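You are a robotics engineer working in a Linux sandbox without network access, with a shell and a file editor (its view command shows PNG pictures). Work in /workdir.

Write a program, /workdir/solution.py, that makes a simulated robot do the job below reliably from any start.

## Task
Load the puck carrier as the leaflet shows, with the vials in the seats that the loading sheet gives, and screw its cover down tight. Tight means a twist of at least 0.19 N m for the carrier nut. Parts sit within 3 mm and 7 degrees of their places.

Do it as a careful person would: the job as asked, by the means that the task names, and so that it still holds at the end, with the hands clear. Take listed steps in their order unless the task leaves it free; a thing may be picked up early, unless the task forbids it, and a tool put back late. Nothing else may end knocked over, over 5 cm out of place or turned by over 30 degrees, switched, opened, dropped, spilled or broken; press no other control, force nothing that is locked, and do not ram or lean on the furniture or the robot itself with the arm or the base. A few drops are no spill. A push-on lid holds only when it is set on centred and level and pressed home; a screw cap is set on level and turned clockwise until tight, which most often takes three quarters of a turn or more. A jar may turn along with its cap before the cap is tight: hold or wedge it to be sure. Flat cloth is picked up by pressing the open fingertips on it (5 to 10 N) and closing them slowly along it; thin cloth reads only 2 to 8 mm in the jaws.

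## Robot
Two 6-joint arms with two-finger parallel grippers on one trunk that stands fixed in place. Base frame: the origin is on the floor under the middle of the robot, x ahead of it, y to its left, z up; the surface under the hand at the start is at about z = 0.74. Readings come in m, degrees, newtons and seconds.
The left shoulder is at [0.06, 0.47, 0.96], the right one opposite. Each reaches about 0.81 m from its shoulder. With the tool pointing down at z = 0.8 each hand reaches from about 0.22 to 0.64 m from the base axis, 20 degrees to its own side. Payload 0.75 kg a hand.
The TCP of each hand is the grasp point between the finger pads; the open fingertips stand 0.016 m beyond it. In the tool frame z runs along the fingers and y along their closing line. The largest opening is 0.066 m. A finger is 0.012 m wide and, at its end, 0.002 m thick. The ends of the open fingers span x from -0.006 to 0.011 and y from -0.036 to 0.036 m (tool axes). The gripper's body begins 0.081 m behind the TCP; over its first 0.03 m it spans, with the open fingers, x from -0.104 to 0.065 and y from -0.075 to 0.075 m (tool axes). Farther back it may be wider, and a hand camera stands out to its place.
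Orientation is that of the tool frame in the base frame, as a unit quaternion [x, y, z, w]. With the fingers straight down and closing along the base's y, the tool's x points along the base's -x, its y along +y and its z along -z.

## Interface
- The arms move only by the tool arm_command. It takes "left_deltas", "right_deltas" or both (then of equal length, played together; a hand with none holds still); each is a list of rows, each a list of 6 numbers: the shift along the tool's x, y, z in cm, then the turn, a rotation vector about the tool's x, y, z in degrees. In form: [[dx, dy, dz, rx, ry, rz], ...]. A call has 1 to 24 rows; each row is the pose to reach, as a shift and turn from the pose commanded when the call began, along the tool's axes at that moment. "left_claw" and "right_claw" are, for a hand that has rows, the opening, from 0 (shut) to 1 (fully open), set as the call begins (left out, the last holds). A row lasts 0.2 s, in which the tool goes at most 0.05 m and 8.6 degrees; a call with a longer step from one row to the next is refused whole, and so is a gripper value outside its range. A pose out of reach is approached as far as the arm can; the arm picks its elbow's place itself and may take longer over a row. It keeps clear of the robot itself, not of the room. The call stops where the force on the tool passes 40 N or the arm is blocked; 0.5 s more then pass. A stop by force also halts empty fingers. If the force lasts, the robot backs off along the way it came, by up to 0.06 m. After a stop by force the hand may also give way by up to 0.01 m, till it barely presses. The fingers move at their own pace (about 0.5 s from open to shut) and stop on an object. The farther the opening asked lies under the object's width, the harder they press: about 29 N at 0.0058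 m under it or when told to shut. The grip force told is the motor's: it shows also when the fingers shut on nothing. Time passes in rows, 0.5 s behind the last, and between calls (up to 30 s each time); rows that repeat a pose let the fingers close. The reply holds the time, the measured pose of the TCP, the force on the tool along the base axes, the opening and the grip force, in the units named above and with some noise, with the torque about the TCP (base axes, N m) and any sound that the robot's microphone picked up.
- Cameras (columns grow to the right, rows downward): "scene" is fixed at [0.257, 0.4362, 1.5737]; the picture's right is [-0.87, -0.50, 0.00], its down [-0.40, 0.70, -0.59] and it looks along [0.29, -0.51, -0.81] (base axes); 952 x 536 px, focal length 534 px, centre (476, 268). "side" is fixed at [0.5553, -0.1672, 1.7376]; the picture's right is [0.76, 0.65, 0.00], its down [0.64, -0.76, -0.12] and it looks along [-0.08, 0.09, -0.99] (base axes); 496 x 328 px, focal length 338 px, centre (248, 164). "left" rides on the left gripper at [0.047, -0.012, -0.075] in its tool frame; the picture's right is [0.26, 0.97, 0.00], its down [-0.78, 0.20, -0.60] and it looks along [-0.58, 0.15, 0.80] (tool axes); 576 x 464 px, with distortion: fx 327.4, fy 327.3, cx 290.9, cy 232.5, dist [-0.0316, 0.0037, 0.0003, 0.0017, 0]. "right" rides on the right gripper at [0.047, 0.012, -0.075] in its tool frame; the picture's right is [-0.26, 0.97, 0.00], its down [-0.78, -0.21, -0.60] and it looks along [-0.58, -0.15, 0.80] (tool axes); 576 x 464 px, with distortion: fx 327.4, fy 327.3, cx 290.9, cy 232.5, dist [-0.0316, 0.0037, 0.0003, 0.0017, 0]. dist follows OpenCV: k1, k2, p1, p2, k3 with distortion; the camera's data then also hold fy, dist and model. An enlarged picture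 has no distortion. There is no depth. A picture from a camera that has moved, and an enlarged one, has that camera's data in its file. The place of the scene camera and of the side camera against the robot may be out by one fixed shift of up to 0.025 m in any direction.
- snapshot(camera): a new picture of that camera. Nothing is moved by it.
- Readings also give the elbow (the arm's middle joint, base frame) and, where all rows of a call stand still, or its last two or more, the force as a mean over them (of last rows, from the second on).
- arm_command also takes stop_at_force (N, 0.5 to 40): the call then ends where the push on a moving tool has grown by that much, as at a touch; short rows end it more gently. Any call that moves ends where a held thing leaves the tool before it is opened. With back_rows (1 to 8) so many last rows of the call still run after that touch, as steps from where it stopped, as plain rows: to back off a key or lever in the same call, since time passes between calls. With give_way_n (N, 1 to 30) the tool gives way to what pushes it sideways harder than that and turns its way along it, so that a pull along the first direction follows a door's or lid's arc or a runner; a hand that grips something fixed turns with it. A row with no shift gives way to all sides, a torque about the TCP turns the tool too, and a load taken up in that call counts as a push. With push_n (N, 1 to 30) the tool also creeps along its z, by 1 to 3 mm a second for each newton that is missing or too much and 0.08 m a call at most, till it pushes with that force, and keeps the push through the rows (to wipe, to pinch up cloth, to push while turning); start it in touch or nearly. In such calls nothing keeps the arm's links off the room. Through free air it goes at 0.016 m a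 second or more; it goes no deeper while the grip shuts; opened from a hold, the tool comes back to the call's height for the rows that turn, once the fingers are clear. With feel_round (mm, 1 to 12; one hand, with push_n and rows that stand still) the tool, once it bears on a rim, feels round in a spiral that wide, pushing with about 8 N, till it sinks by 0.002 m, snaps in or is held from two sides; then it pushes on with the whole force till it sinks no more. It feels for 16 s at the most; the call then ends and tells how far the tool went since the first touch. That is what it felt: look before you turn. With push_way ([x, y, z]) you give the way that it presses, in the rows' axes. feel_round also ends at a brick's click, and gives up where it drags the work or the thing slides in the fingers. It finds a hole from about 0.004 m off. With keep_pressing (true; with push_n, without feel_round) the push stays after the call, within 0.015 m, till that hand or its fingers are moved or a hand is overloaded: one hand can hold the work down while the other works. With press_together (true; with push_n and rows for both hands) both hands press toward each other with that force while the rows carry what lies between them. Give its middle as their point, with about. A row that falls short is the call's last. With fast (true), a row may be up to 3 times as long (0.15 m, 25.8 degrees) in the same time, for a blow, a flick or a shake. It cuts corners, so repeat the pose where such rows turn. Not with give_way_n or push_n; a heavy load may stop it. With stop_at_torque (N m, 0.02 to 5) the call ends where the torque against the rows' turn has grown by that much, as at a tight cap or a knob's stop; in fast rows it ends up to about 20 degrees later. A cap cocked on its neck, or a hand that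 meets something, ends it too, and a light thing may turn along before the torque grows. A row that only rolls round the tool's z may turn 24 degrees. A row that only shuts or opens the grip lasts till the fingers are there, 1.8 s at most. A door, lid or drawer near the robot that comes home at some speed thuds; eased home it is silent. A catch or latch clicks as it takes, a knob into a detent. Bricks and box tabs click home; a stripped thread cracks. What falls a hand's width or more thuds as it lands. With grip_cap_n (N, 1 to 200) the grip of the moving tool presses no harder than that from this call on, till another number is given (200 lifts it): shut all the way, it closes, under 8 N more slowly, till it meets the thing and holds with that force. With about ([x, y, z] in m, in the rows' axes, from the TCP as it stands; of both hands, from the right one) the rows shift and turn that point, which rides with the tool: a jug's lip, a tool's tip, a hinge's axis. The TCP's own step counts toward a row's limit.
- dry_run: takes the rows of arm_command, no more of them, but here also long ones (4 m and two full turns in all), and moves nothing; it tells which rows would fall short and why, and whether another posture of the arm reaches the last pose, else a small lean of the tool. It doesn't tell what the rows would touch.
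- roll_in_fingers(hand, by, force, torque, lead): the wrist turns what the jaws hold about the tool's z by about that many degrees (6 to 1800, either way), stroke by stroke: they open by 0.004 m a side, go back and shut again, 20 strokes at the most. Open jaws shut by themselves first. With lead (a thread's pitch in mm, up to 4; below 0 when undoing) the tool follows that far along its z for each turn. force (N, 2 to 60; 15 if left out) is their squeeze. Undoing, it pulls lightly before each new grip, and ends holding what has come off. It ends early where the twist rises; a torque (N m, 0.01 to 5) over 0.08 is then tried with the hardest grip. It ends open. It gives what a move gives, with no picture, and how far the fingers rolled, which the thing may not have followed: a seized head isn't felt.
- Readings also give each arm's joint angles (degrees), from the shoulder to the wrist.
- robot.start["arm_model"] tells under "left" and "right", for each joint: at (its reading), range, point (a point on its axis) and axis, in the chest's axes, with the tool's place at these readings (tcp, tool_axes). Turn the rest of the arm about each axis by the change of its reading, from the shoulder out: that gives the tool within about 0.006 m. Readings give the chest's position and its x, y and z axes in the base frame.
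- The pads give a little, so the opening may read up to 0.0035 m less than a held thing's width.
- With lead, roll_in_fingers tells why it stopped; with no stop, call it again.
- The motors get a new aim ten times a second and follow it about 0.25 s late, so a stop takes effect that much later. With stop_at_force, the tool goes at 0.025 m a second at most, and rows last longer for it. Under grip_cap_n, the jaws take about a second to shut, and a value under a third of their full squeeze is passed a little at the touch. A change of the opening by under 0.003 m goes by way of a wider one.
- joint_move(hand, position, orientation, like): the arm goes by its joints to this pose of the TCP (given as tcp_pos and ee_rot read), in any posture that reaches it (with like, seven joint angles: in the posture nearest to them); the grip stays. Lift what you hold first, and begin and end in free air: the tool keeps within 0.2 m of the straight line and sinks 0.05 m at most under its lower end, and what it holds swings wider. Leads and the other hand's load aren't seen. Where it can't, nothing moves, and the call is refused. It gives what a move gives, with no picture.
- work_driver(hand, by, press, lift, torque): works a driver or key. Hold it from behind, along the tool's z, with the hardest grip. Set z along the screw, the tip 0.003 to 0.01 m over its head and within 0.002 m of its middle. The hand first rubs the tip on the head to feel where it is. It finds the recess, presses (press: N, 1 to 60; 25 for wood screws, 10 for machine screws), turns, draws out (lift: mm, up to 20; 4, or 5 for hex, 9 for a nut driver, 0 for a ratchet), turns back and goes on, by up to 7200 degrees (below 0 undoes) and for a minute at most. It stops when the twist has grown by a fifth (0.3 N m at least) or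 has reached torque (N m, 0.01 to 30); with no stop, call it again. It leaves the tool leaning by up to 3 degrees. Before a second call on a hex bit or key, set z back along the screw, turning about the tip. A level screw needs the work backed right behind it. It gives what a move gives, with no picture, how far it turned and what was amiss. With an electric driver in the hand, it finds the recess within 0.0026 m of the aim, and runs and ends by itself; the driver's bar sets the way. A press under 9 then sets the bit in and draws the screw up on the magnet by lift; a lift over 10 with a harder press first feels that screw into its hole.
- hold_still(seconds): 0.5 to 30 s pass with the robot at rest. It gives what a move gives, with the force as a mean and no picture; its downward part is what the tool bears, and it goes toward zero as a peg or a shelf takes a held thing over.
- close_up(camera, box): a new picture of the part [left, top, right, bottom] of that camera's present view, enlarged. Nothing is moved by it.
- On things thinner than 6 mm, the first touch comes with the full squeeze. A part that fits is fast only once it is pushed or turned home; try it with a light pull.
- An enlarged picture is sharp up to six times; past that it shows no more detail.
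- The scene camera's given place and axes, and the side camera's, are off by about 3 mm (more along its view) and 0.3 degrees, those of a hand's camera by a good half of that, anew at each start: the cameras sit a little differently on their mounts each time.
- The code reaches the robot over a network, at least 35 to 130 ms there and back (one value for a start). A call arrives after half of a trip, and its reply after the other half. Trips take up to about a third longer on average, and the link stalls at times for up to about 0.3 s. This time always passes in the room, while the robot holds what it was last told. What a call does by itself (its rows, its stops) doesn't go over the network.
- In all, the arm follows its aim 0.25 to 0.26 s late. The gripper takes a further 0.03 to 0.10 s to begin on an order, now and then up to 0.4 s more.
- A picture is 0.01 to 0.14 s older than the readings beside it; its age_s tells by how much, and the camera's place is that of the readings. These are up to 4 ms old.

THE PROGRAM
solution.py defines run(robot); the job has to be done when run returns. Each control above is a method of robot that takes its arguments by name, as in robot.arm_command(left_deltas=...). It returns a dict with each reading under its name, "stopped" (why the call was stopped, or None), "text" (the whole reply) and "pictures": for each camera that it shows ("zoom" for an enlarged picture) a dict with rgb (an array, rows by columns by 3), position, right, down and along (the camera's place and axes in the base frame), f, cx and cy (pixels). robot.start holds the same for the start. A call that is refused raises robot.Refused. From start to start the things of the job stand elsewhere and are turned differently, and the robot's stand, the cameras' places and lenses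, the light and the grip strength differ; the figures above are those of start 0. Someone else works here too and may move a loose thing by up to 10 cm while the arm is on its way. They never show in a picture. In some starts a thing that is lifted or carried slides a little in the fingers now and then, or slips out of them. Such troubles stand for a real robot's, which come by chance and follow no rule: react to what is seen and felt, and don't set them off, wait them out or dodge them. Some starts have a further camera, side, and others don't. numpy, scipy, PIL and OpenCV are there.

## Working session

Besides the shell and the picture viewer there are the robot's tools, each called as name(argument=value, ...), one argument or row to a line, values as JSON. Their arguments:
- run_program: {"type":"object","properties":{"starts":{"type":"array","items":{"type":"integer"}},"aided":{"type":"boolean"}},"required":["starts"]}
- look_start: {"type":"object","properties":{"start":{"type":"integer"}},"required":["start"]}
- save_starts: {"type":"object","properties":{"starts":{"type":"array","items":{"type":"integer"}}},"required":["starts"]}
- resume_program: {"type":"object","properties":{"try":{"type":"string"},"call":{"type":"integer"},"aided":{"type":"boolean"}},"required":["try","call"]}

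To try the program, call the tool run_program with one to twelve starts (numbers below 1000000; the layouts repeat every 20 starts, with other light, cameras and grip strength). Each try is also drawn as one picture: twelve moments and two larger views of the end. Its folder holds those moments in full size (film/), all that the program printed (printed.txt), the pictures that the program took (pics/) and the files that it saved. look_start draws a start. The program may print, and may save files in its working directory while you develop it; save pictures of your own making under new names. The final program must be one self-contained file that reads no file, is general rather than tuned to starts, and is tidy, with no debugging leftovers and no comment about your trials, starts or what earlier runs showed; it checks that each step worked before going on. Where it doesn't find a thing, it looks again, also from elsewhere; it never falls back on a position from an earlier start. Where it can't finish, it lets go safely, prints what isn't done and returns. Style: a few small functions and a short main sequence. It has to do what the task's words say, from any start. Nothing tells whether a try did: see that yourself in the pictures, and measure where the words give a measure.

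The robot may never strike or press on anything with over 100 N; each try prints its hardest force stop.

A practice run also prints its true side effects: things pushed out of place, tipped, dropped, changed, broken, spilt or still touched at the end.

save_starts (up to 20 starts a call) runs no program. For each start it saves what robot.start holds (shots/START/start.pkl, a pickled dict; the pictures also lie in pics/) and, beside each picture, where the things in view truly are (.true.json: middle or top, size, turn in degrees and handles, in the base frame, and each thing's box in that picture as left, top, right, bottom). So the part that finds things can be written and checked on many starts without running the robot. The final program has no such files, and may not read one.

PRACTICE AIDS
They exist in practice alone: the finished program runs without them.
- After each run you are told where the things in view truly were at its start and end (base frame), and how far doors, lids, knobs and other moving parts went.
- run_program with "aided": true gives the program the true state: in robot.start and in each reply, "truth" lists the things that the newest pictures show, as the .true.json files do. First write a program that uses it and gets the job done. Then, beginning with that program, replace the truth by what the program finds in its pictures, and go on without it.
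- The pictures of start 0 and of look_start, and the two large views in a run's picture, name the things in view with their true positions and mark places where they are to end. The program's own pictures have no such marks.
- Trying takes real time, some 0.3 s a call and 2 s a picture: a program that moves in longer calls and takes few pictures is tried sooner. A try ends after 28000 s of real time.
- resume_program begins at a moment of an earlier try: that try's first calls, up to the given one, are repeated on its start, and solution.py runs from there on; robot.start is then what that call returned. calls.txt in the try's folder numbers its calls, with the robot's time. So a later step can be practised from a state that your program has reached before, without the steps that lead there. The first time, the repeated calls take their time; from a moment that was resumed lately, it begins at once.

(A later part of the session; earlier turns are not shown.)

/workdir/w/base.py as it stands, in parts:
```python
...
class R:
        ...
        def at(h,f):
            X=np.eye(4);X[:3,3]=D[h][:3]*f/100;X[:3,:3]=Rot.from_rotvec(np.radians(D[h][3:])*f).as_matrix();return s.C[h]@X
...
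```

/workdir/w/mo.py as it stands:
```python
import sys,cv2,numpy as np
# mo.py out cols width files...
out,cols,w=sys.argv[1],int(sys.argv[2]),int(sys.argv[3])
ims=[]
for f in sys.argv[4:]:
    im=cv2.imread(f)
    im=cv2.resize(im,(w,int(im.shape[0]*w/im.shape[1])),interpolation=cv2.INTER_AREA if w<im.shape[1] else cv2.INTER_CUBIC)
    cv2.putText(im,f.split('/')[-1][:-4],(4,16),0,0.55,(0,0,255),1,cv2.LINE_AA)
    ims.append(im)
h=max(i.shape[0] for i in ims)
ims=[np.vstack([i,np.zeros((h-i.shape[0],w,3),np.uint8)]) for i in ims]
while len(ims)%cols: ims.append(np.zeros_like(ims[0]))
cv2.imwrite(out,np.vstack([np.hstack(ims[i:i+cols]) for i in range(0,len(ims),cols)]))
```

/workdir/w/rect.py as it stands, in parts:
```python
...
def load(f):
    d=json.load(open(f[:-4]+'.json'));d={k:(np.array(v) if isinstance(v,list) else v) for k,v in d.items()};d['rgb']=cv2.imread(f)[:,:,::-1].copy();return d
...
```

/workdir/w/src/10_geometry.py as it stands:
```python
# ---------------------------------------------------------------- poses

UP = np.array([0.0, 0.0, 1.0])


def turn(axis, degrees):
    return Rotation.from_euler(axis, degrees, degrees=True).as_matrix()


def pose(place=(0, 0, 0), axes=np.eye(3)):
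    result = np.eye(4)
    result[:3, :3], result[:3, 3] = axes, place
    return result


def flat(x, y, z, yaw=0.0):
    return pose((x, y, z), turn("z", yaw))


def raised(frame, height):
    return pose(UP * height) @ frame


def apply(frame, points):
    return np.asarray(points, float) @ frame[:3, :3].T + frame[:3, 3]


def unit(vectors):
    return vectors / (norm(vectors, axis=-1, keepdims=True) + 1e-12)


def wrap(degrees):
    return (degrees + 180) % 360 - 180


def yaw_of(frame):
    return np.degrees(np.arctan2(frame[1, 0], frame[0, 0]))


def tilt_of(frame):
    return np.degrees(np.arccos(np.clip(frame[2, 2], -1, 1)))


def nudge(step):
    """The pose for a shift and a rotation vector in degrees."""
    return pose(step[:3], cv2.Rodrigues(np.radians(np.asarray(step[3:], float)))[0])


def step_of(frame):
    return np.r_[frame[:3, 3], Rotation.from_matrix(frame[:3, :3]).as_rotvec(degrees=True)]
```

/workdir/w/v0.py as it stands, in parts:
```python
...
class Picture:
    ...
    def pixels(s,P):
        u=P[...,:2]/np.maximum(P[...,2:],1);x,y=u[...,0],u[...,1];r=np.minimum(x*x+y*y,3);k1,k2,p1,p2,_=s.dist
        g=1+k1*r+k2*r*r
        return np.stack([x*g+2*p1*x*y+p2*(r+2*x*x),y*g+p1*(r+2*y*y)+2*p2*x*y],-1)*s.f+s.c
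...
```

View /workdir/w/a.png

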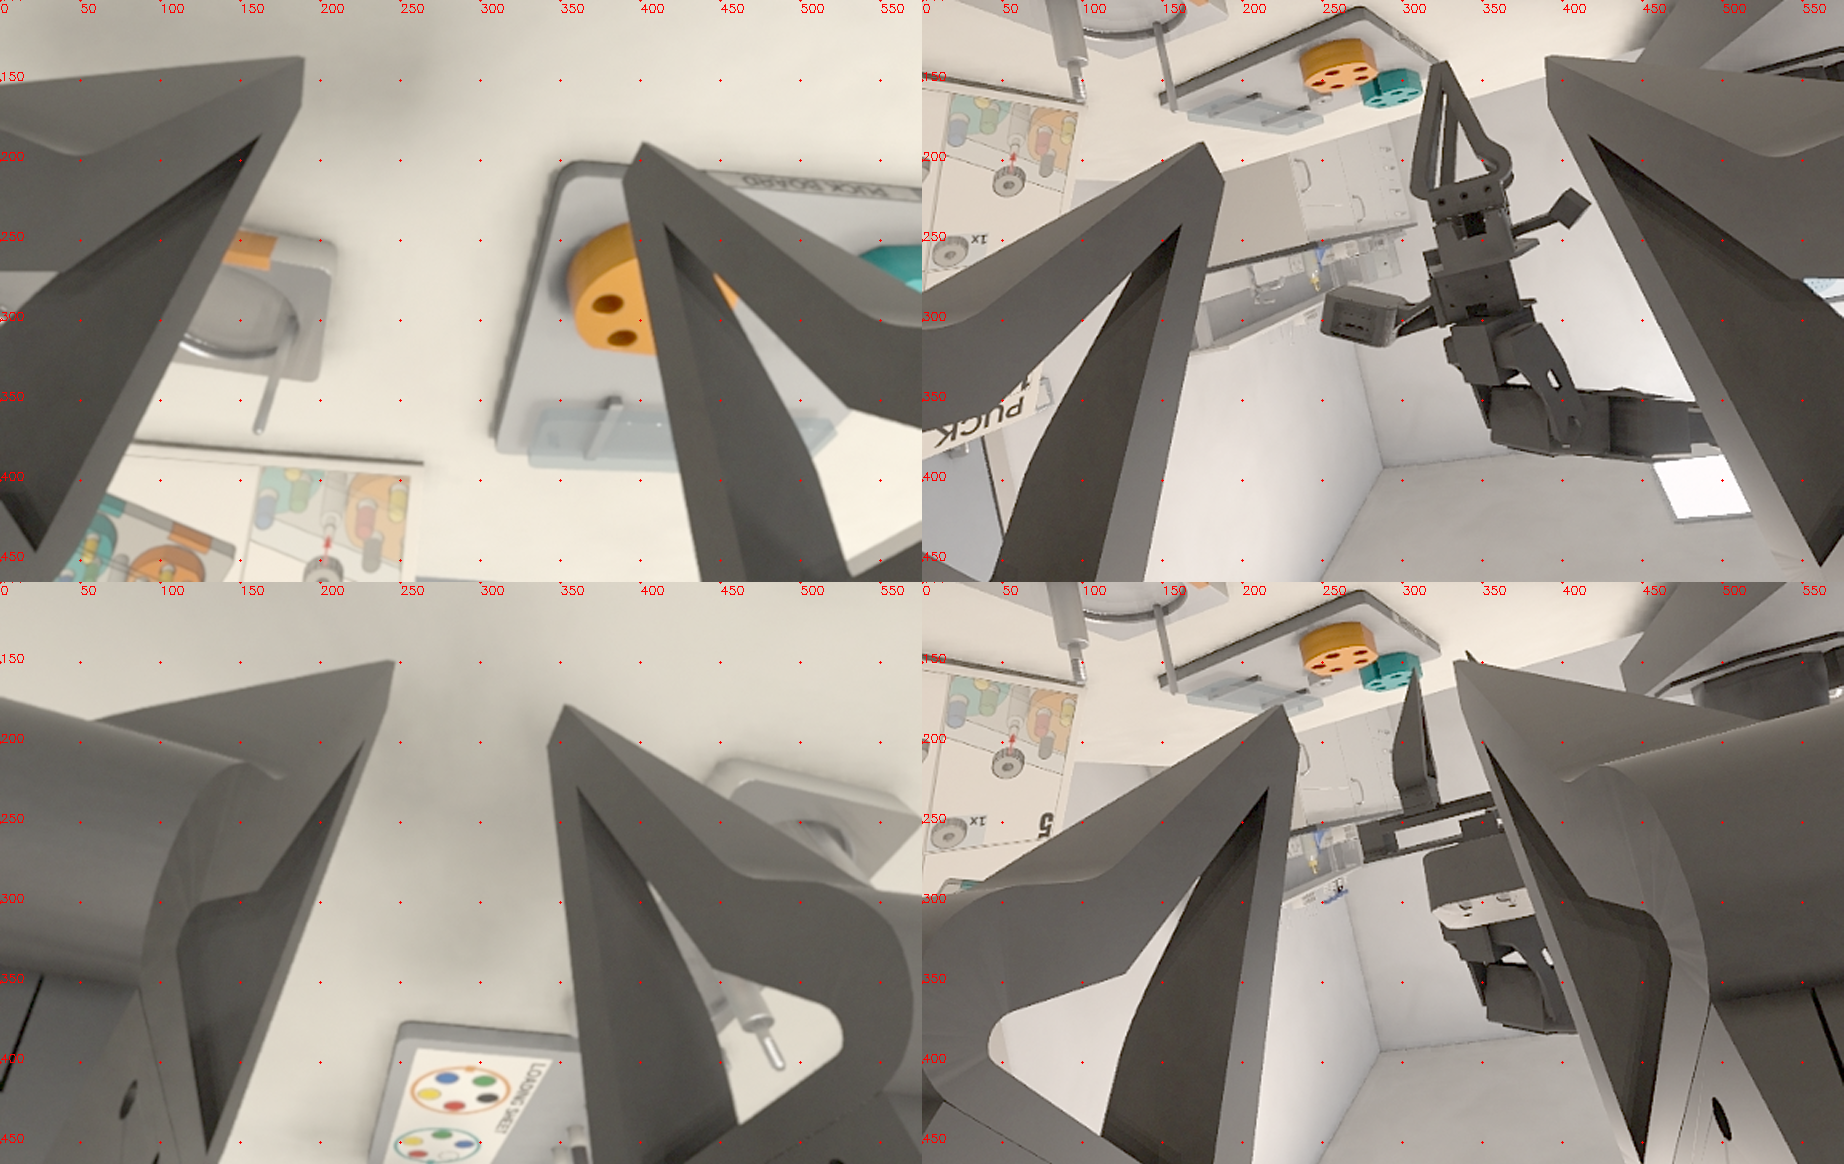

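View /workdir/w/b.png

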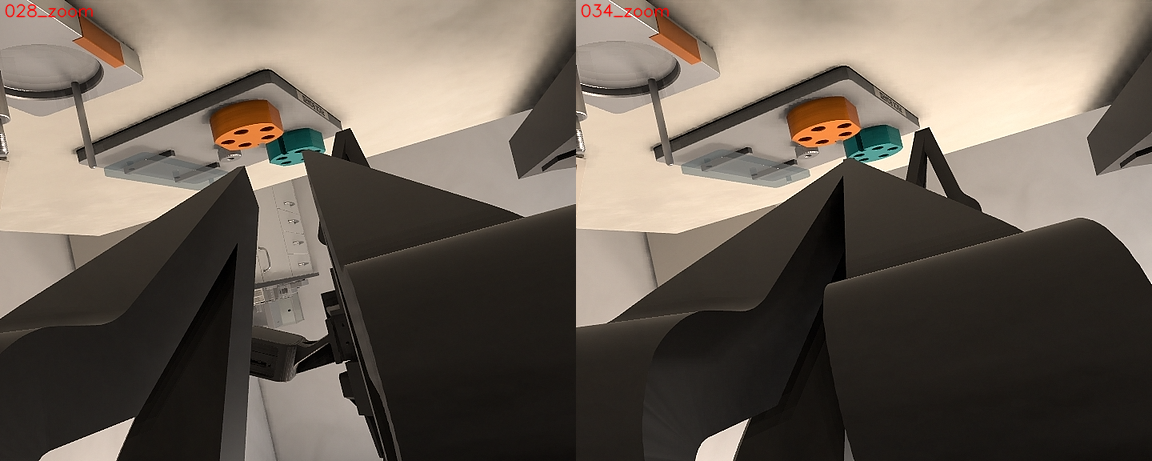

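```bash
cd /workdir && cat > w/fing.py <<'E'
import sys,pickle; sys.path.insert(0,'w')
from v0 import *
from scipy.optimize import least_squares
np.set_printoptions(precision=2,suppress=True,linewidth=200)
def tool(r,h): return pose(np.array(r[h+'_tcp_pos'])*1000,Rotation.from_quat(r[h+'_ee_rot']).as_matrix())
S=[pickle.load(open(f'shots/{i}/start.pkl','rb')) for i in range(20)]
for i in range(4):
  for h in('left','right'):
    p=Picture(S[i]['pictures'][h]);print(i,h,step_of(inv(tool(S[i],h))@p.pose),p.f,p.c,p.rgb.shape)
L=[l for l in pickle.load(open('runs/006_start1/log.pkl','rb')) if l[0]=='pic']
print([(l[1],l[3][l[1]+'_gripper_width'],l[2]['f']) for l in L])
def get(h,w): 
    l=[l for l in L if l[1]==h and abs(l[3][h+'_gripper_width']-w)<.003 and 'dist' in l[2]][0];p=Picture(l[2]);return p,inv(p.pose)@tool(l[3],h),l[3][h+'_gripper_width']*500
V=[get('left',.066),get('right',.066),get('left',.033),get('right',.033)]
O={'A':[(0,-1,304,57),(0,1,643,141),(1,-1,1202,141),(1,1,1546,56),(2,-1,394,660),(2,1,565,704),(3,-1,1282,704),(3,1,1454,658)],
'B':[(0,-1,302,105),(0,1,622,181),(1,-1,1224,181),(1,1,1549,105),(2,-1,389,705),(2,1,547,745),(3,-1,1299,745),(3,1,1459,704)],
'C':[(0,-1,261,134),(0,1,663,221),(1,-1,1182,222),(1,1,1588,134),(2,-1,364,738),(2,1,577,785),(3,-1,1269,786),(3,1,1484,739)],
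'D':[(0,-1,36,553),(1,1,1820,567),(2,-1,208,1155),(3,1,1643,1163)],
'K':[(0,-1,85,155),(0,1,870,315),(1,1,1780,156),(2,-1,285,778),(2,1,735,876),(3,-1,1115,876),(3,1,1565,780)],
'N':[(2,-1,240,762),(2,1,860,895),(3,-1,985,893),(3,1,1610,766)],
'N2':[(2,-1,141,990),(3,1,1711,1000)],
'E':[(2,1,720,968),(3,-1,1126,973),(2,-1,260,890),(3,1,1590,896)]}
for k,o in O.items():
    def res(X): return np.concatenate([V[v][0].pixels(apply(V[v][1],[X[0],s*(X[1]+V[v][2]),X[2]]))-((x-922*(v%2))/1.6-.5,(y-582*(v//2))/1.6+99.5) for v,s,x,y in o])
    r=least_squares(res,[0,0,0.]);print(k,r.x,np.abs(r.fun).max())
E
python3 w/fing.py
```

```text
0 left [ 46.96 -12.07 -75.7  -31.12 -24.07  72.41] [327.4 327.3] [290.4 232. ] (464, 576, 3)
0 right [ 46.78  13.14 -75.15 -25.67 -33.42 100.75] [327.4 327.3] [290.4 232. ] (464, 576, 3)
1 left [ 47.14 -12.37 -75.81 -31.09 -24.    72.44] [327.4 327.3] [290.4 232. ] (464, 576, 3)
1 right [ 46.73  12.19 -75.   -25.68 -33.41 100.78] [327.4 327.3] [290.4 232. ] (464, 576, 3)
2 left [ 47.36 -12.72 -75.83 -30.99 -23.91  72.35] [327.4 327.3] [290.4 232. ] (464, 576, 3)
2 right [ 46.36  11.93 -75.04 -25.64 -33.28 100.73] [327.4 327.3] [290.4 232. ] (464, 576, 3)
3 left [ 47.09 -12.36 -75.81 -31.18 -23.97  72.39] [327.4 327.3] [290.4 232. ] (464, 576, 3)
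3 right [ 47.25  12.93 -75.33 -25.73 -33.24 100.77] [327.4 327.3] [290.4 232. ] (464, 576, 3)
[('left', 0.0658, 327.4), ('right', 0.0661, 327.4), ('right', 0.0661, 486.5), ('left', 0.0658, 327.4), ('right', 0.0661, 327.4), ('right', 0.0661, 486.5), ('left', 0.033, 327.4), ('right', 0.0331, 327.4), ('right', 0.0331, 486.5), ('left', 0.033, 327.4), ('right', 0.0331, 327.4), ('right', 0.0331, 486.5), ('left', 0.0122, 327.4), ('right', 0.0119, 327.4), ('right', 0.0119, 486.5), ('left', 0.0, 327.4), ('right', 0.0002, 327.4), ('right', 0.0002, 486.5)]
A [12.03 -2.22  6.77] 7.901754377117072
B [ 4.04 -2.81  5.6 ] 7.917825663106328
C [ 6.1  -0.65 -9.21] 8.91791855739848
D [-17.16   5.19 -56.13] 4.284488361298429
K [ 20.41   3.4  -41.03] 9.879099989173653
N [ 29.43   3.37 -51.93] 6.7129787103635294
N2 [-1751.9    646.86   911.32] 2.7098410637230472
E [ 15.2    3.   -48.36] 5.2829150385636865
```

```bash
cd /workdir && cat >> w/fing.py <<'E'
del O['N2'],O['K'],O['N'],O['E']
def res(Z):
    return np.r_[np.concatenate([V[v][0].pixels(apply(V[v][1],np.array([X[0],s*(X[1]+V[v][2]),X[2]])+Z[3*(v%2):3*(v%2)+3]))-((x-922*(v%2))/1.6-.5,(y-582*(v//2))/1.6+99.5) for X,o in zip(Z[6:].reshape(-1,3),O.values()) for v,s,x,y in o]),Z[:6]*.1]
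r=least_squares(res,np.zeros(6+3*len(O)));print(r.x.reshape(-1,3),r.fun[:16],np.abs(r.fun).max())
ims=[]
for h in('left','right'):
  for i in range(10):
    p=Picture(S[i]['pictures'][h]);im=p.rgb[:,:,::-1].copy()
    for q in p.pixels(apply(inv(p.pose)@tool(S[i],h),[[x,y,16] for x in(-6,11) for y in(-33,33)])): cv2.circle(im,tuple(q.astype(int)),2,(0,0,255),-1)
    ims.append(im[110:240,140:440])
cv2.imwrite('w/a.png',np.vstack([np.hstack(ims[i:i+5]) for i in range(0,20,5)]))
E
python3 w/fing.py | tail -7
```

```text
E [ 15.2    3.   -48.36] 5.2829150385636865
[[ -0.61   0.98   0.37]
 [  0.61  -2.62  -0.37]
 [  8.49   0.12  15.03]
 [ -0.32  -0.53  13.74]
 [  1.95   1.87  -2.57]
 [-16.97   6.95 -56.19]] [ 0.16  0.27  0.29 -0.14  0.45 -0.11  0.27  0.09 -0.23  0.32 -0.08 -0.98 -0.82 -0.77  0.03  1.23] 2.459179222974683
```

View /workdir/w/a.png

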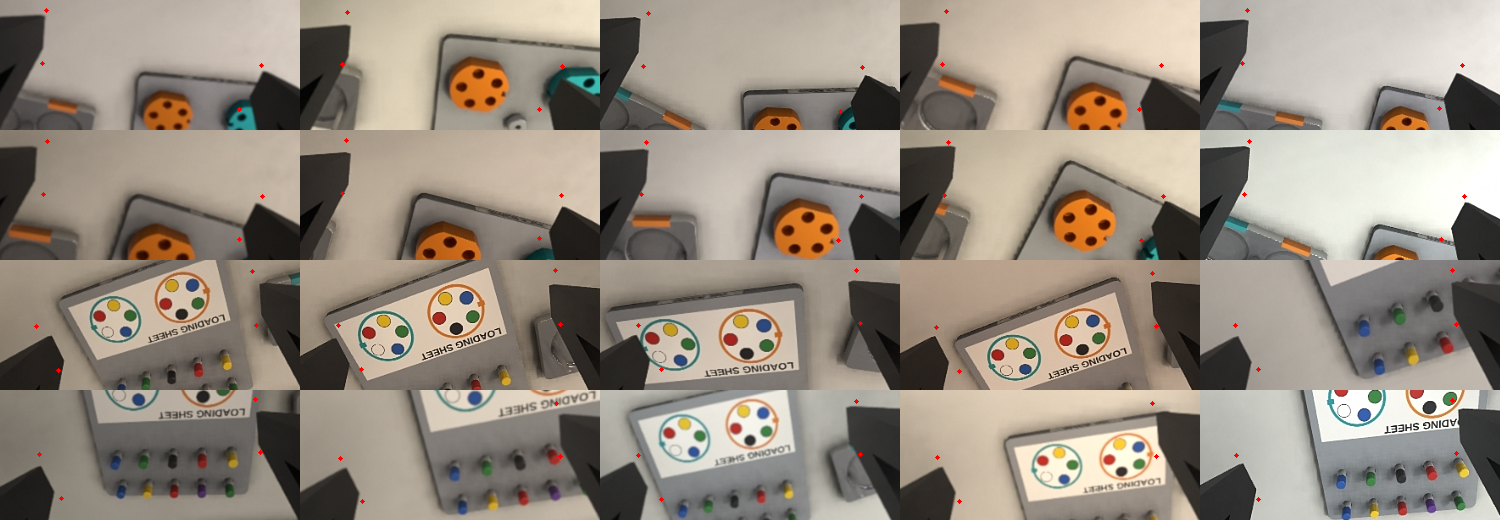

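```bash
cd /workdir && d=runs/005_start0/pics; python3 w/mo.py w/a.png 3 576 $d/152_zoom.png $d/158_zoom.png $d/163_left.png $d/170_left.png $d/171_zoom.png $d/134_zoom.png
```

```text
(no output)
```

View /workdir/w/a.png

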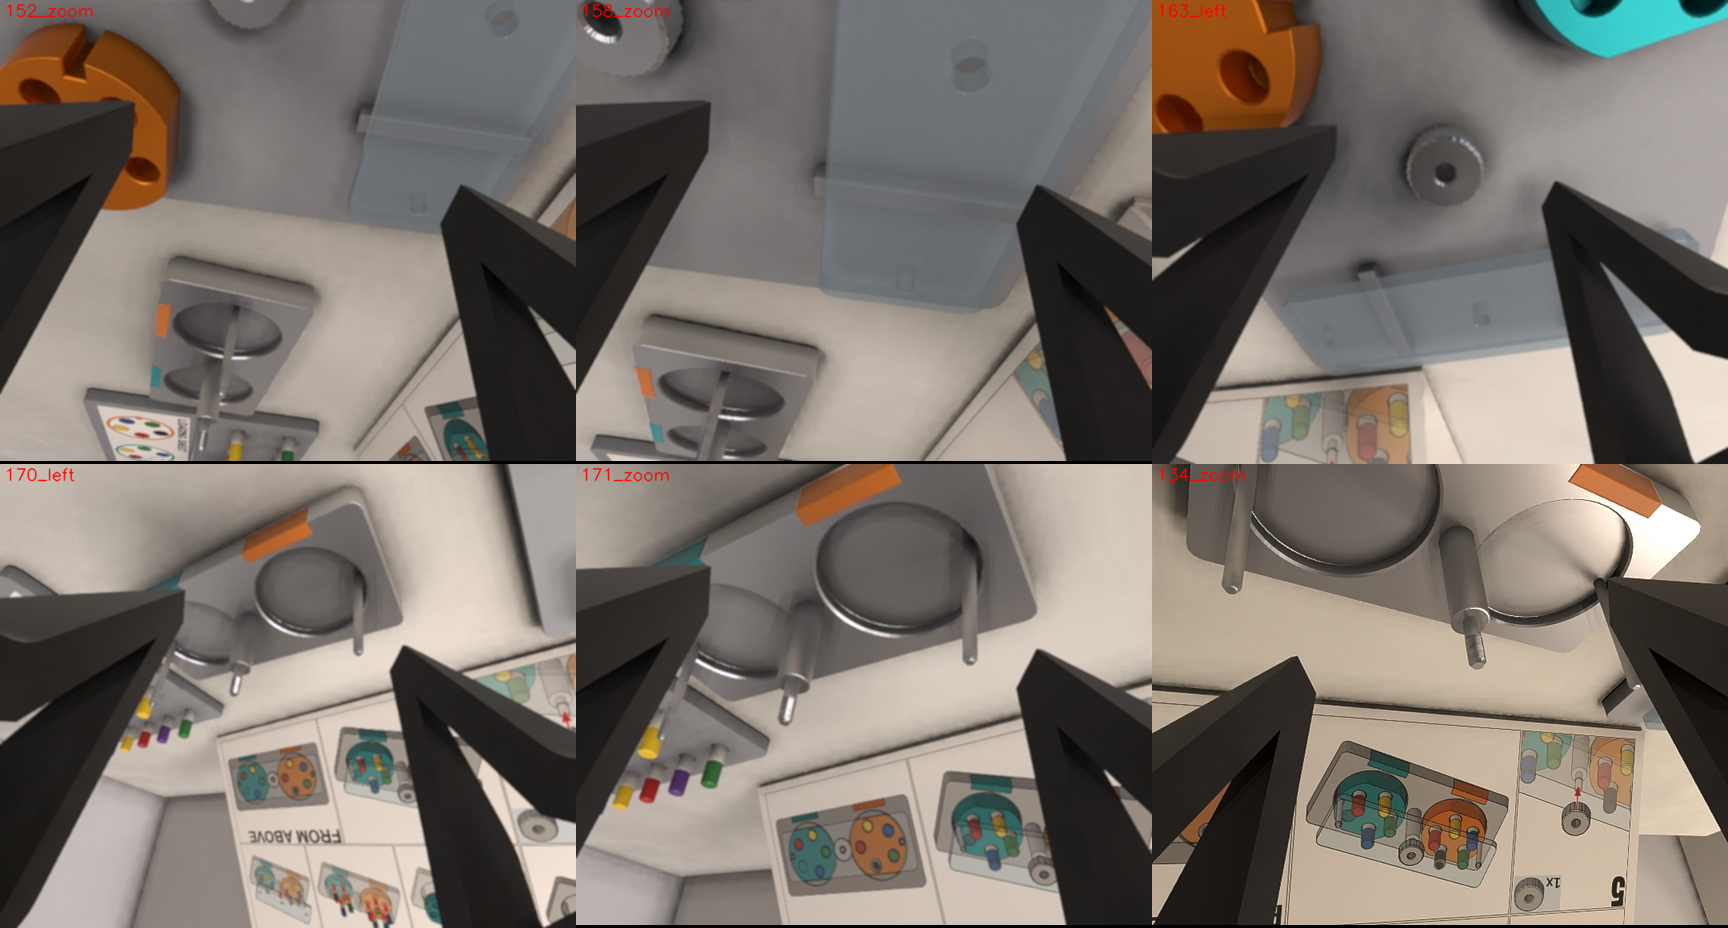

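```bash
cd /workdir/w/src && cat > 00_head.py <<'E'
"""Load the puck carrier: pucks, vials, cover and nut, in the leaflet's order.

Lengths are in millimetres and angles in degrees. Each part is located by fitting its edges to a
picture. The hand that works measures both the part it holds and that part's place with its own
camera, so the errors of its motor readings cancel.
"""
import itertools

import cv2
import numpy as np
from numpy.linalg import inv, norm
from scipy.spatial.transform import Rotation

E
cat > 20_things.py <<'E'


# ---------------------------------------------------------------- the parts' shapes

TABLE = 740.0
WELL_X, PIN_X = 45.0, 75.5
WELL_FLOOR, DECK, POST_TOP, PIN_TOP, STUD_TOP = 10.0, 16.0, 58.0, 70.0, 78.0
PUCK_TOP, SEAT_FLOOR = 22.0, 6.0
VIAL_TOP, COVER_TOP, NUT_TOP, BOARD_TOP = 40.0, 8.0, 16.0, 12.0
SEATS = [apply(flat(0, 0, 0, 36 + 72 * k), (21, 0, 0))[:2] for k in range(5)]
WELLS = {"teal": flat(WELL_X, 0, WELL_FLOOR), "orange": flat(-WELL_X, 0, WELL_FLOOR, 180)}
DIAGRAMS = {"teal": flat(45, -63.5, BOARD_TOP), "orange": flat(-45, -63.5, BOARD_TOP, 180)}
SLOTS = [flat(x, y, 3) for y in (35, 85) for x in range(-76, 77, 38)]


def line(start, end, count, facing=UP):
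    """Edge samples: each row holds a point, the edge's direction and the side it is seen from."""
    start, end = np.array(start, float), np.array(end, float)
    points = start + (end - start) * (np.arange(count)[:, None] + 0.5) / count
    return np.c_[points, np.tile(np.r_[unit(end - start), facing], (count, 1))]


def arc(centre, radius, count, first=0, last=360, side=0):
    """A level arc that is seen from above or, with side 1 or -1, from its outside or inside."""
    angles = np.radians(first + (last - first) * (np.arange(count) + 0.5) / count)
    out = np.c_[np.cos(angles), np.sin(angles), np.zeros(count)]
    return np.c_[out * radius + centre, np.cross(UP, out), out * side + UP * (not side)]


def rectangle(half_x, half_y, z, corner, side=0):
    """The straight stretches of a rectangle with round corners."""
    edges = []
    for yaw, (out, half) in zip((0, 90, 180, 270), [(half_x, half_y), (half_y, half_x)] * 2):
        stretch = line((out, corner - half, z), (out, half - corner, z), int(half / 2), (side, 0, not side))
        edges.append(carried(flat(0, 0, 0, yaw), stretch))
    return np.vstack(edges)


def carried(frame, edges):
    return np.c_[apply(frame, edges[:, :3]), edges[:, 3:6] @ frame[:3, :3].T, edges[:, 6:] @ frame[:3, :3].T]


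class Thing:
    """A rigid part, with its origin in the middle of its foot.

    Rods and bulk are upright cylinders (x, y, radius, bottom, top) that hide what lies behind
    them; the flanks of rods also count as edges. Spots are points of known colour. Face is the
    height of most edges, and faint the contrast at which an edge counts half.
    """

    def __init__(self, name, edges, face, rods=(), bulk=(), spots=(), faint=0.08):
        self.name, self.edges, self.face, self.faint = name, np.vstack(edges), face, faint
        self.rods, self.bulk, self.spots = list(rods), list(bulk), list(spots)
        self.parent, self.local, self.children = None, np.eye(4), []

    @property
    def pose(self):
        return self.parent.pose @ self.local if self.parent else self.local

    @pose.setter
    def pose(self, frame):
        self.local = inv(self.parent.pose) @ frame if self.parent else frame

    def attach(self, parent, local=None):
        """Make it ride on another thing or a hand, or stand by itself if parent is None."""
        frame = self.pose
        if self.parent:
            self.parent.children.remove(self)
        if parent:
            parent.children.append(self)
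        self.parent = parent
        self.pose = frame if local is None else parent.pose @ local

    def root(self):
        return self.parent.root() if isinstance(self.parent, Thing) else self

    def family(self):
        return [self] + [member for child in self.children for member in child.family()]


def make_carrier():
    edges = [rectangle(92, 44, DECK, 6), arc((0, 0, POST_TOP), 7, 20)]
    rods = [(0, 0, 7, DECK, POST_TOP), (0, 0, 3, POST_TOP, STUD_TOP - 2)]
    spots = []
    for colour, well in WELLS.items():
        x, pin = well[0, 3], np.sign(well[0, 3]) * PIN_X
        edges += [arc((x, 0, DECK), 35, 60), arc((pin, 0, PIN_TOP), 1.3, 8),
                  line((x - 20, -37.2, 16.7), (x + 20, -37.2, 16.7), 14),
                  line((x - 20, -44, 2.5), (x + 20, -44, 2.5), 14, (0, -1, 0))]
        for end in (x - 20, x + 20):
            edges += [line((end, -37.2, 16.7), (end, -44, 16.7), 3),
                      line((end, -44, 4), (end, -44, DECK), 4, (0, -1, 0))]
        rods.append((pin, 0, 2.5, DECK, PIN_TOP - 1))
        spots += [((x + along, -41, 16.7), colour) for along in (-14, -7, 0, 7, 14)]
    return Thing("carrier", edges, DECK, rods, spots=spots)


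def make_puck(colour):
    edges = [arc((*seat, PUCK_TOP), 6.25, 24) for seat in SEATS]
    for z, side in ((PUCK_TOP, 0), (0.5, 1)):
        edges += [arc((0, 0, z), 33.3, (last - first) // 4, first, last, side)
                  for first, last in ((6, 59), (121, 239), (301, 354))]
        edges += [line((-16, s * 28.85, z), (16, s * 28.85, z), 14, (0, s * side, not side)) for s in (1, -1)]
    edges += [line((27.2, y, PUCK_TOP), (33, y, PUCK_TOP), 5) for y in (3.3, -3.3)]
    edges.append(line((27.2, -3.3, PUCK_TOP), (27.2, 3.3, PUCK_TOP), 5))
    spots = [((*(-seat * scale), PUCK_TOP), colour) for seat in SEATS for scale in (0.4, 1.1)]
    bulk = [(0, 0, 28.4, 1, PUCK_TOP)] + [(x, y, 19, 1, PUCK_TOP) for x in (-10, 9) for y in (-9, 9)]
    return Thing(f"{colour} puck", edges, PUCK_TOP, bulk=bulk, spots=spots)


def make_vial(colour):
    edges = [arc((0, 0, VIAL_TOP - 0.3), 5.8, 24, side=-1), arc((0, 0, 23), 6, 24, side=1),
             arc((0, 0, 0.5), 5.4, 24, side=1)]
    spots = [((x, y, VIAL_TOP), colour) for x, y in ((2, 0), (-1, 2), (-1, -2))] if colour else []
    return Thing(f"{colour} vial", edges, VIAL_TOP - 8, [(0, 0, 5.7, 1, 22), (0, 0, 6, 23, 39)], spots=spots)


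def make_board():
    edges = [rectangle(105, 110, BOARD_TOP, 12), carried(flat(0, -57.5, 0), rectangle(95, 42.5, BOARD_TOP, 0))]
    edges += [arc((*slot[:2, 3], BOARD_TOP), 6.5, 16) for slot in SLOTS]
    for diagram in DIAGRAMS.values():
        edges += [arc(diagram[:3, 3], radius, 32) for radius in (30.5, 33.5)]
        edges += [arc(apply(diagram, (*seat, 0)), 8, 16) for seat in SEATS]
    return Thing("vial board", edges, BOARD_TOP, bulk=[(*slot[:2, 3], 20, 0, BOARD_TOP) for slot in SLOTS])


def make_cover():
    edges = [rectangle(87, 28, COVER_TOP, 6), rectangle(87, 28, 0, 6, side=1)]
    for x, radius in ((-PIN_X, 3.3), (0, 4), (PIN_X, 3.3)):
        edges += [arc((x, 0, z), radius, 16) for z in (0, COVER_TOP)]
    return Thing("cover", edges, COVER_TOP, faint=0.03)


def make_nut():
    edges = [arc((0, 0, NUT_TOP), 11.8, 48), arc((0, 0, NUT_TOP), 3.8, 24), arc((0, 0, 0.5), 12.3, 40, side=1)]
    return Thing("nut", edges, NUT_TOP, [(0, 0, 12.3, 1, NUT_TOP - 1)])


def make_fingers(opening):
    corners = [((7.6, 0.6, 15.2), (15, 13, -15)), ((7.6, 0, 15.2), (-1, 0, 15.2)),
               ((-1, 0, 15.2), (-16, 5, -35)), ((1.3, 1.9, -2.5), (-10, 5, -35))]
    edges = [line(*[(x, side * (y + opening / 2), z) for x, y, z in ends], 24, -UP)
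             for ends in corners for side in (1, -1)]
    return Thing("fingers", edges, 0, faint=0.2)


def finger_gap(points, opening):
    """About how far points, given in the tool's frame, lie outside the fingers."""
    x, out, back = points[..., 0], np.abs(points[..., 1]) - opening / 2, 15.5 - points[..., 2]
    wedge = np.max([-back, back - 85, x - 7.6 - 0.25 * back, -1 - 0.3 * back - x], axis=0)
    knuckle = np.hypot(x - 16, back - 68) - 13
    across = np.maximum(0.1 * back - out, out - np.minimum(0.8 + 0.4 * back, 28))
    return np.maximum(np.minimum(wedge, knuckle), across)
E
cat > 30_vision.py <<'E'


# ---------------------------------------------------------------- seeing

HUES = {"red": 28, "orange": 56, "yellow": 82, "green": 150, "teal": 205, "blue": 245, "purple": 298}


class Picture:
    """A camera's picture as log brightness and two log colour ratios, and the camera's pose."""

    def __init__(self, data, hand=None):
        self.hand = hand
        self.pose = hand.pose @ hand.mount if hand else camera_pose(data)
        self.focal = np.array([data["f"], data.get("fy", data["f"])])
        self.centre = np.array([data["cx"], data["cy"]]) - 0.5
        self.distortion = data.get("dist", np.zeros(5))
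        self.size = np.array(data["rgb"].shape[1::-1])
        logs = np.log(cv2.GaussianBlur(data["rgb"].astype("f4"), (0, 0), 0.9) + 20)
        self.tone = logs @ np.array([[1 / 3, 1, 0.5], [1 / 3, -1, 0.5], [1 / 3, 0, -1]], "f4")
        tints = self.tone[::4, ::4, 1:].reshape(-1, 2)
        self.tone[..., 1:] -= np.median(np.r_[tints[norm(tints, axis=1) < 0.35], [[0, 0]]], axis=0)

    def pixels(self, frame, points):
        """Where points, given in a frame, appear."""
        ahead = apply(inv(self.pose) @ frame, points)
        x, y = np.moveaxis(ahead[..., :2] / np.maximum(ahead[..., 2:], 1), -1, 0)
        k1, k2, p1, p2, _ = self.distortion
        r = np.minimum(x * x + y * y, 3)
        gain = 1 + k1 * r + k2 * r * r + 2 * p1 * y + 2 * p2 * x
        return np.stack([x * gain + p2 * r, y * gain + p1 * r], axis=-1) * self.focal + self.centre

    def sample(self, pixels):
        grid = pixels.astype("f4").reshape(len(pixels), -1, 2)
        tones = cv2.remap(self.tone, grid, None, cv2.INTER_LINEAR, borderMode=cv2.BORDER_REPLICATE)
        return tones.reshape(*pixels.shape[:-1], 3)

    def holds(self, pixels):
        return ((pixels > 3) & (pixels < self.size - 4)).all(axis=-1)

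    def scale(self, frame):
        """Pixels to the millimetre at a place."""
        return self.focal[0] / norm(frame[:3, 3] - self.pose[:3, 3])


def camera_pose(data):
    axes = Rotation.from_matrix(np.c_[data["right"], data["down"], data["along"]]).as_matrix()
    return pose(np.array(data["position"]) * 1000, axes)


def tint_of(colour):
    return turn("z", HUES[colour])[:2, 0] if colour in HUES else np.zeros(2)


def colour_of(tone):
    """The name of a tone's colour; a bright tone without one has None."""
    if norm(tone[1:]) > 0.25:
        return max(HUES, key=lambda colour: tint_of(colour) @ tone[1:])
    return "black" if tone[0] < np.log(110) else None


def behind_rods(points, eye, rods):
    hidden, rays = np.zeros(len(points), bool), eye - points
    for x, y, radius, bottom, top in rods:
        enter, leave = np.sort((np.array([[bottom], [top]]) - points[:, 2]) / (rays[:, 2] + 1e-9), axis=0).clip(0, 1)
        offset = points[:, :2] - (x, y)
        nearest = np.clip(-(offset * rays[:, :2]).sum(1) / (rays[:, :2] ** 2 + 1e-9).sum(1), enter, leave)
        hidden |= (leave > enter + 1e-4) & (norm(offset + nearest[:, None] * rays[:, :2], axis=1) < radius - 0.1)
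    return hidden


def in_sight(picture, thing, points):
    """Which points of a thing are hidden neither by its neighbours, the fingers nor their load."""
    free = picture.holds(picture.pixels(thing.pose, points))
    hand = picture.hand
    for other in thing.root().family() + (hand.children if hand else []):
        into = inv(other.pose)
        free &= ~behind_rods(apply(into @ thing.pose, points), (into @ picture.pose)[:3, 3], other.rods + other.bulk)
    if hand:
        rays = apply(inv(hand.pose) @ thing.pose, points) - hand.mount[:3, 3]
        depths = np.minimum(np.arange(15, 125, 2.5), norm(rays, axis=1)[:, None] - 2)
        along = hand.mount[:3, 3] + depths[..., None] * unit(rays)[:, None]
        free &= finger_gap(along, hand.opening).min(axis=1) > 0.8
    return free


def outline(picture, thing):
    """The edge samples of a thing, and of what it carries, that the picture should show."""
    edges = []
    for member in thing.family():
        eye = (inv(member.pose) @ picture.pose)[:3, 3]
        own = [member.edges[(unit(eye - member.edges[:, :3]) * member.edges[:, 6:]).sum(1) > 0.05]]
        for x, y, radius, bottom, top in member.rods:
            bearing = np.arctan2(eye[1] - y, eye[0] - x)
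            aside = np.arccos(min(radius / np.hypot(eye[0] - x, eye[1] - y), 1))
            for angle in (bearing + aside, bearing - aside):
                foot = x + radius * np.cos(angle), y + radius * np.sin(angle)
                own.append(line((*foot, bottom), (*foot, top), int((top - bottom) / 2.5)))
        edges.append(carried(inv(thing.pose) @ member.pose, np.vstack(own)))
    edges = np.vstack(edges)
    return edges[in_sight(picture, thing, edges[:, :3])]


def spots_of(thing):
    """The spots of a thing and of what it carries: their points and their tints."""
    rows = [np.r_[apply(inv(thing.pose) @ member.pose, point), tint_of(colour)]
            for member in thing.family() for point, colour in member.spots if colour in HUES]
    return np.hsplit(np.reshape(rows, (-1, 5)), [3])


def colours_agree(picture, thing):
    """The share of a thing's spots in sight that have their colour."""
    points, tints = spots_of(thing)
    seen = in_sight(picture, thing, points)
    if seen.sum() < 3:
        return 1.0
    tones = picture.sample(picture.pixels(thing.pose, points[seen]))[:, 1:]
    return np.mean((tones * tints[seen]).sum(1) > np.maximum(0.1, 0.85 * norm(tones, axis=1)))


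def nearest_edges(picture, pixels, normals, window, faint):
    """For each sample, how far along its normal the picture has an edge, and how good that is."""
    steps = np.arange(-np.ceil(2.5 * window) - 1, np.ceil(2.5 * window) + 1.01, 0.5)
    across = pixels[:, None] + steps[:, None] * normals[:, None]
    strips = [picture.sample(across + k * normals[:, None, ::-1] * (1, -1)) for k in (-1.5, 0, 1.5)]
    mean = sum(strips) / 3
    contrast = norm(mean[:, 4:] - mean[:, :-4], axis=2)
    askew = norm(strips[0] - strips[2], axis=2)[:, 3:-3] / 1.5
    before, here, after, steps = contrast[:, :-2], contrast[:, 1:-1], contrast[:, 2:], steps[3:-3]
    merit = (here > before) * (here >= after) * np.exp(-0.5 * (steps / window) ** 2)
    merit = merit * here / (here + faint) * np.maximum(1 - (askew / (here + 1e-6)) ** 2, 0)
    best = np.arange(len(pixels)), merit.argmax(axis=1)
    bend = np.minimum(before[best] - 2 * here[best] + after[best], -1e-6)
    return steps[best[1]] + np.clip(0.25 * (before[best] - after[best]) / bend, -0.25, 0.25), merit[best]


def fit(picture, thing, spread, slack=2.0):
    """Move a thing onto the picture's edges, which lie within about slack of it, and rate the fit.

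    Spread tells how unsure its pose is: three shifts and three turns, in its own axes.
    """
    guess, scale, rating = thing.pose, picture.scale(thing.pose), 0.0
    firmness = np.diag(1 / np.square(spread))
    widest, narrowest = max(slack * scale, 3), max(0.4 * scale, 1.2)
    for windows in (np.geomspace(widest, narrowest, 9), [2 * narrowest, narrowest, narrowest]):
        edges, frame = outline(picture, thing), thing.pose
        if len(edges) < 0.2 * min(len(thing.edges), 300):
            return 0.0
        points = edges[:, :3]
        for window in windows:
            pixels = picture.pixels(frame, points)
            normals = unit(picture.pixels(frame, points + 0.1 * edges[:, 3:6]) - pixels)[:, ::-1] * (1, -1)
            misses, merits = nearest_edges(picture, pixels, normals, window, thing.faint)
            slopes = np.array([((picture.pixels(frame @ nudge(step / 100), points) - pixels) * normals).sum(1) * 100
                               for step in np.eye(6)])
            weighted = slopes * merits / (window + 0.5) ** 2
            pull = weighted @ misses - firmness @ step_of(inv(guess) @ frame)
            frame = frame @ nudge(np.linalg.solve(weighted @ slopes.T + firmness, pull))
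            rating = merits.sum() / max(len(merits), 0.4 * min(len(thing.edges), 300))
        thing.pose = frame
    return rating * min(colours_agree(picture, thing) + 0.25, 1)


def plan_view(picture, plane, cell, half, faint):
    """The picture laid onto a level plane: edge directions (angles doubled) and tints per cell."""
    ticks = (np.arange(4 * half + 2) - 2 * half - 0.5) * cell / 2
    pixels = picture.pixels(plane, np.dstack([*np.meshgrid(ticks, ticks), np.zeros((len(ticks),) * 2)]))
    tones = cv2.GaussianBlur(picture.sample(pixels), (0, 0), 0.8)
    dy, dx = np.gradient(tones, axis=(0, 1))
    slope = np.sqrt((dx * dx + dy * dy).sum(2, keepdims=True))
    directions = np.dstack([(dx * dx - dy * dy).sum(2), 2 * (dx * dy).sum(2)]) / (slope * (slope + faint / 2) + 1e-9)
    tints = tones[..., 1:] / np.maximum(norm(tones[..., 1:], axis=2, keepdims=True), 0.5)
    field = (np.dstack([directions, tints]) * picture.holds(pixels)[..., None]).astype("f4")
    return cv2.resize(cv2.GaussianBlur(field, (0, 0), 1), None, fx=0.5, fy=0.5, interpolation=cv2.INTER_AREA)


def likely_poses(picture, thing, guess, reach, swing):
    """Rated poses of a standing thing within reach of a guess and turned by up to swing."""
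    thing.pose = guess
    edges = outline(picture, thing) if swing < 180 else thing.edges[thing.edges[:, 8] > 0]
    points, tints = spots_of(thing)
    plane = flat(*raised(guess, thing.face)[:3, 3])
    eye = picture.pose[:3, 3] - plane[:3, 3]
    radius = norm(thing.edges[:, :2], axis=1).max()
    cell = max(radius / 60, 1.5 / picture.scale(plane), 0.8)
    half, cells = int(1.3 * radius / cell) + 8, int(reach / cell)
    field = plan_view(picture, plane, cell, half + cells, thing.faint)

    def cast(frame, places):
        rays = apply(inv(plane) @ frame, places) - eye
        return (eye[:2] - rays[:, :2] * eye[2] / np.minimum(rays[:, 2:], -1)) / cell + half

    rated = []
    for yaw in np.linspace(-swing, swing, 2 * int(np.radians(swing) * radius / cell / 1.5 + 0.5) + 1):
        frame = guess @ flat(0, 0, 0, yaw)
        places = cast(frame, np.r_[edges[:, :3], points])
        x, y = unit(cast(frame, edges[:, :3] + 0.1 * edges[:, 3:6]) - places[:len(edges)]).T
        values = np.r_[np.c_[x * x - y * y, 2 * x * y, 0 * x, 0 * x], np.c_[0 * tints, 3 * tints]]
        stencil = np.zeros((2 * half + 3, 2 * half + 3, 4), "f4")
        np.add.at(stencil, tuple(np.clip(places + 1.5, 0, 2 * half + 2).astype(int).T[::-1]), values)
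        votes = cv2.matchTemplate(field, stencil[1:-1, 1:-1], cv2.TM_CCORR)
        for _ in range(3):
            _, vote, _, peak = cv2.minMaxLoc(votes)
            rated.append((vote, flat(*(np.array(peak) - cells) * cell, 0) @ frame))
            cv2.circle(votes, peak, 4, -1e6, -1)
    return rated


def locate(picture, thing, reach, swing, spread):
    """Search the picture round a thing's last pose; give the best pose and its rating."""
    guess = thing.pose
    sight = guess[:3, 3] - picture.pose[:3, 3]
    rated = [entry for farther in ((0, -0.04, 0.04) if swing == 180 else (0,))
             for entry in likely_poses(picture, thing, pose(sight * farther) @ guess, reach, swing)]
    starts = [guess]
    for _, frame in sorted(rated, key=lambda entry: -entry[0]):
        if len(starts) > (8 if swing == 180 else 2):
            break
        if all(norm(step_of(inv(frame) @ other)) > 6 for other in starts[1:]):
            starts.append(frame)
    results = []
    for frame in starts:
        thing.pose = frame
        results.append((fit(picture, thing, spread), thing.pose))
    thing.pose = guess
    return max(results, key=lambda result: result[0])
E
cd /workdir && cat > w/lib.py <<'E'
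import glob,pickle,sys,time,os
for _f in sorted(glob.glob('/workdir/w/src/[0-8]*.py')): exec(compile(open(_f).read(),_f,'exec'))
np.set_printoptions(precision=2,suppress=True,linewidth=200)
def tool(r,h): return pose(np.array(r[h+'_tcp_pos'])*1000,Rotation.from_quat(r[h+'_ee_rot']).as_matrix())
class FakeHand:
    def __init__(s,r,h,d): s.pose=tool(r,h);s.mount=inv(s.pose)@camera_pose(d);s.children=[];s.opening=r[h+'_gripper_width']*1000
def draw(rgb,pic,ths,s=1,all=False):
    im=cv2.resize(np.ascontiguousarray(rgb[:,:,::-1]),None,fx=s,fy=s,interpolation=cv2.INTER_CUBIC)
    for t in ths:
        for q in pic.pixels(t.pose,(t.edges if all else outline(pic,t))[:,:3]): cv2.circle(im,tuple(int(v) for v in np.clip((q+.5)*s-.5,-99,9999)*16),12,(0,255,0),-1,cv2.LINE_AA,4)
    return im
def grid(ims,c,out='/workdir/w/a.png',w=None):
    w=w or ims[0].shape[1];h=int(w*ims[0].shape[0]/ims[0].shape[1])
    ims=[cv2.resize(i,(w,h),interpolation=cv2.INTER_AREA) for i in ims]
    while len(ims)%c: ims.append(ims[0]*0)
    cv2.imwrite(out,np.vstack([np.hstack(ims[i:i+c]) for i in range(0,len(ims),c)]))
E
cat > w/fing.py <<'E'
exec(open('/workdir/w/lib.py').read())
from scipy.optimize import least_squares
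V=[]
for i in range(20):
    S=pickle.load(open(f'shots/{i}/start.pkl','rb'))
    for h in('left','right'): V.append((f'{i}{h}',S['pictures'][h],FakeHand(S,h,S['pictures'][h])))
for l in pickle.load(open('runs/006_start1/log.pkl','rb')):
    if l[0]=='pic' and 'dist' in l[2] and l[3][l[1]+'_gripper_width']>.02: V.append((f'1{l[1]}',l[2],FakeHand(l[3],l[1],l[2])))
P=[Picture(v[1]) for v in V]
# params: A(x,y), ridge(x,y at -15), tipz, B x, far(x,y at -35), C(x,y), D(x,y)
def model(p,o):
    c=[((p[0],p[1],p[4]),(p[2],p[3],-15)),((p[0],0,p[4]),(p[5],0,p[4])),((p[5],0,p[4]),(p[6],p[7],-35)),((p[8],p[9],-2.5),(p[10],p[11],-35))]
    return np.vstack([line(*[(x,s*(y+o/2+p[12]),z) for x,y,z in e],24,-UP) for e in c for s in(1,-1)])
p=np.array([7.6,.6,15,13,15.2,-1,-16,5,1.3,1.9,-10,5,0])
keys=sorted(set(v[0] for v in V));X={k:np.zeros(6) for k in keys}
for it,win in enumerate([10,10,8,8,6,5,4,3,2,2,1.5,1.5]):
    n=len(p)+6*len(keys);H=np.zeros((n,n));g=np.zeros(n);sc=[]
    for (k,d,h),pic in zip(V,P):
        E=model(p,h.opening);F=h.pose@nudge(X[k]);px=pic.pixels(F,E[:,:3]);N=unit(pic.pixels(F,E[:,:3]+.1*E[:,3:6])-px)[:,::-1]*(1,-1)
        e,w=nearest_edges(pic,px,N,win,.2);w=w*pic.holds(px);sc.append(w.reshape(8,-1).mean(1))
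        J=np.zeros((len(e),n));o=len(p)+6*keys.index(k)
        for j in range(len(p)): J[:,j]=((pic.pixels(F,model(p+np.eye(len(p))[j]*.01,h.opening)[:,:3])-px)*N).sum(1)*100
        for j in range(6): J[:,o+j]=((pic.pixels(h.pose@nudge(X[k]+np.eye(6)[j]*.01),E[:,:3])-px)*N).sum(1)*100
        H+=J.T@(J*w[:,None])/win**2;g+=J.T@(w*e)/win**2
    W=np.r_[np.ones(len(p))*.01,np.tile(1/np.array([1.5,1.5,1.5,.2,.2,.2])**2,len(keys))]
    d=np.linalg.solve(H+np.diag(W),g-W*np.r_[0*p,np.concatenate([X[k] for k in keys])])
    p=p+d[:len(p)]
    for i,k in enumerate(keys): X[k]=X[k]+d[len(p)+6*i:len(p)+6*i+6]
print(p,np.mean(sc,0));A=np.array(list(X.values()));print(A.std(0),np.abs(A).max(0))
ims=[]
L=[l for l in pickle.load(open('runs/006_start1/log.pkl','rb')) if l[0]=='pic' and 'dist' in l[2]]
for l in [L[0],L[5],L[9]]:
    h=FakeHand(l[3],l[1],l[2]);h.mount=inv(nudge(X['1'+l[1]]))@h.mount;pic=Picture(l[2],h)
    u=np.mgrid[-1:1:.02,-.8:.8:.02].reshape(2,-1).T;t=Thing('g',[np.zeros((1,9))],0);t.pose=pic.pose;Q=np.c_[u,np.ones(len(u))]*200
    im=(255*(l[2]['rgb'][:,:,::-1]/255.)**.6).astype('u1').copy()
    for q in pic.pixels(t.pose,Q[in_sight(pic,t,Q)]): cv2.circle(im,tuple(q.astype(int)),1,(0,0,255),-1)
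    ims.append(im)
grid(ims,3,w=450)
E
python3 w/fing.py
```

```text
[  8.4    2.99  14.58  15.61  14.97  -1.   -18.7    4.84   2.34   1.96  -9.36   5.13  -0.11] [0.69 0.71 0.7  0.73 0.73 0.7  0.47 0.56]
[1.44 1.34 1.69 0.09 0.05 0.11] [3.3  2.77 4.61 0.21 0.11 0.3 ]
```

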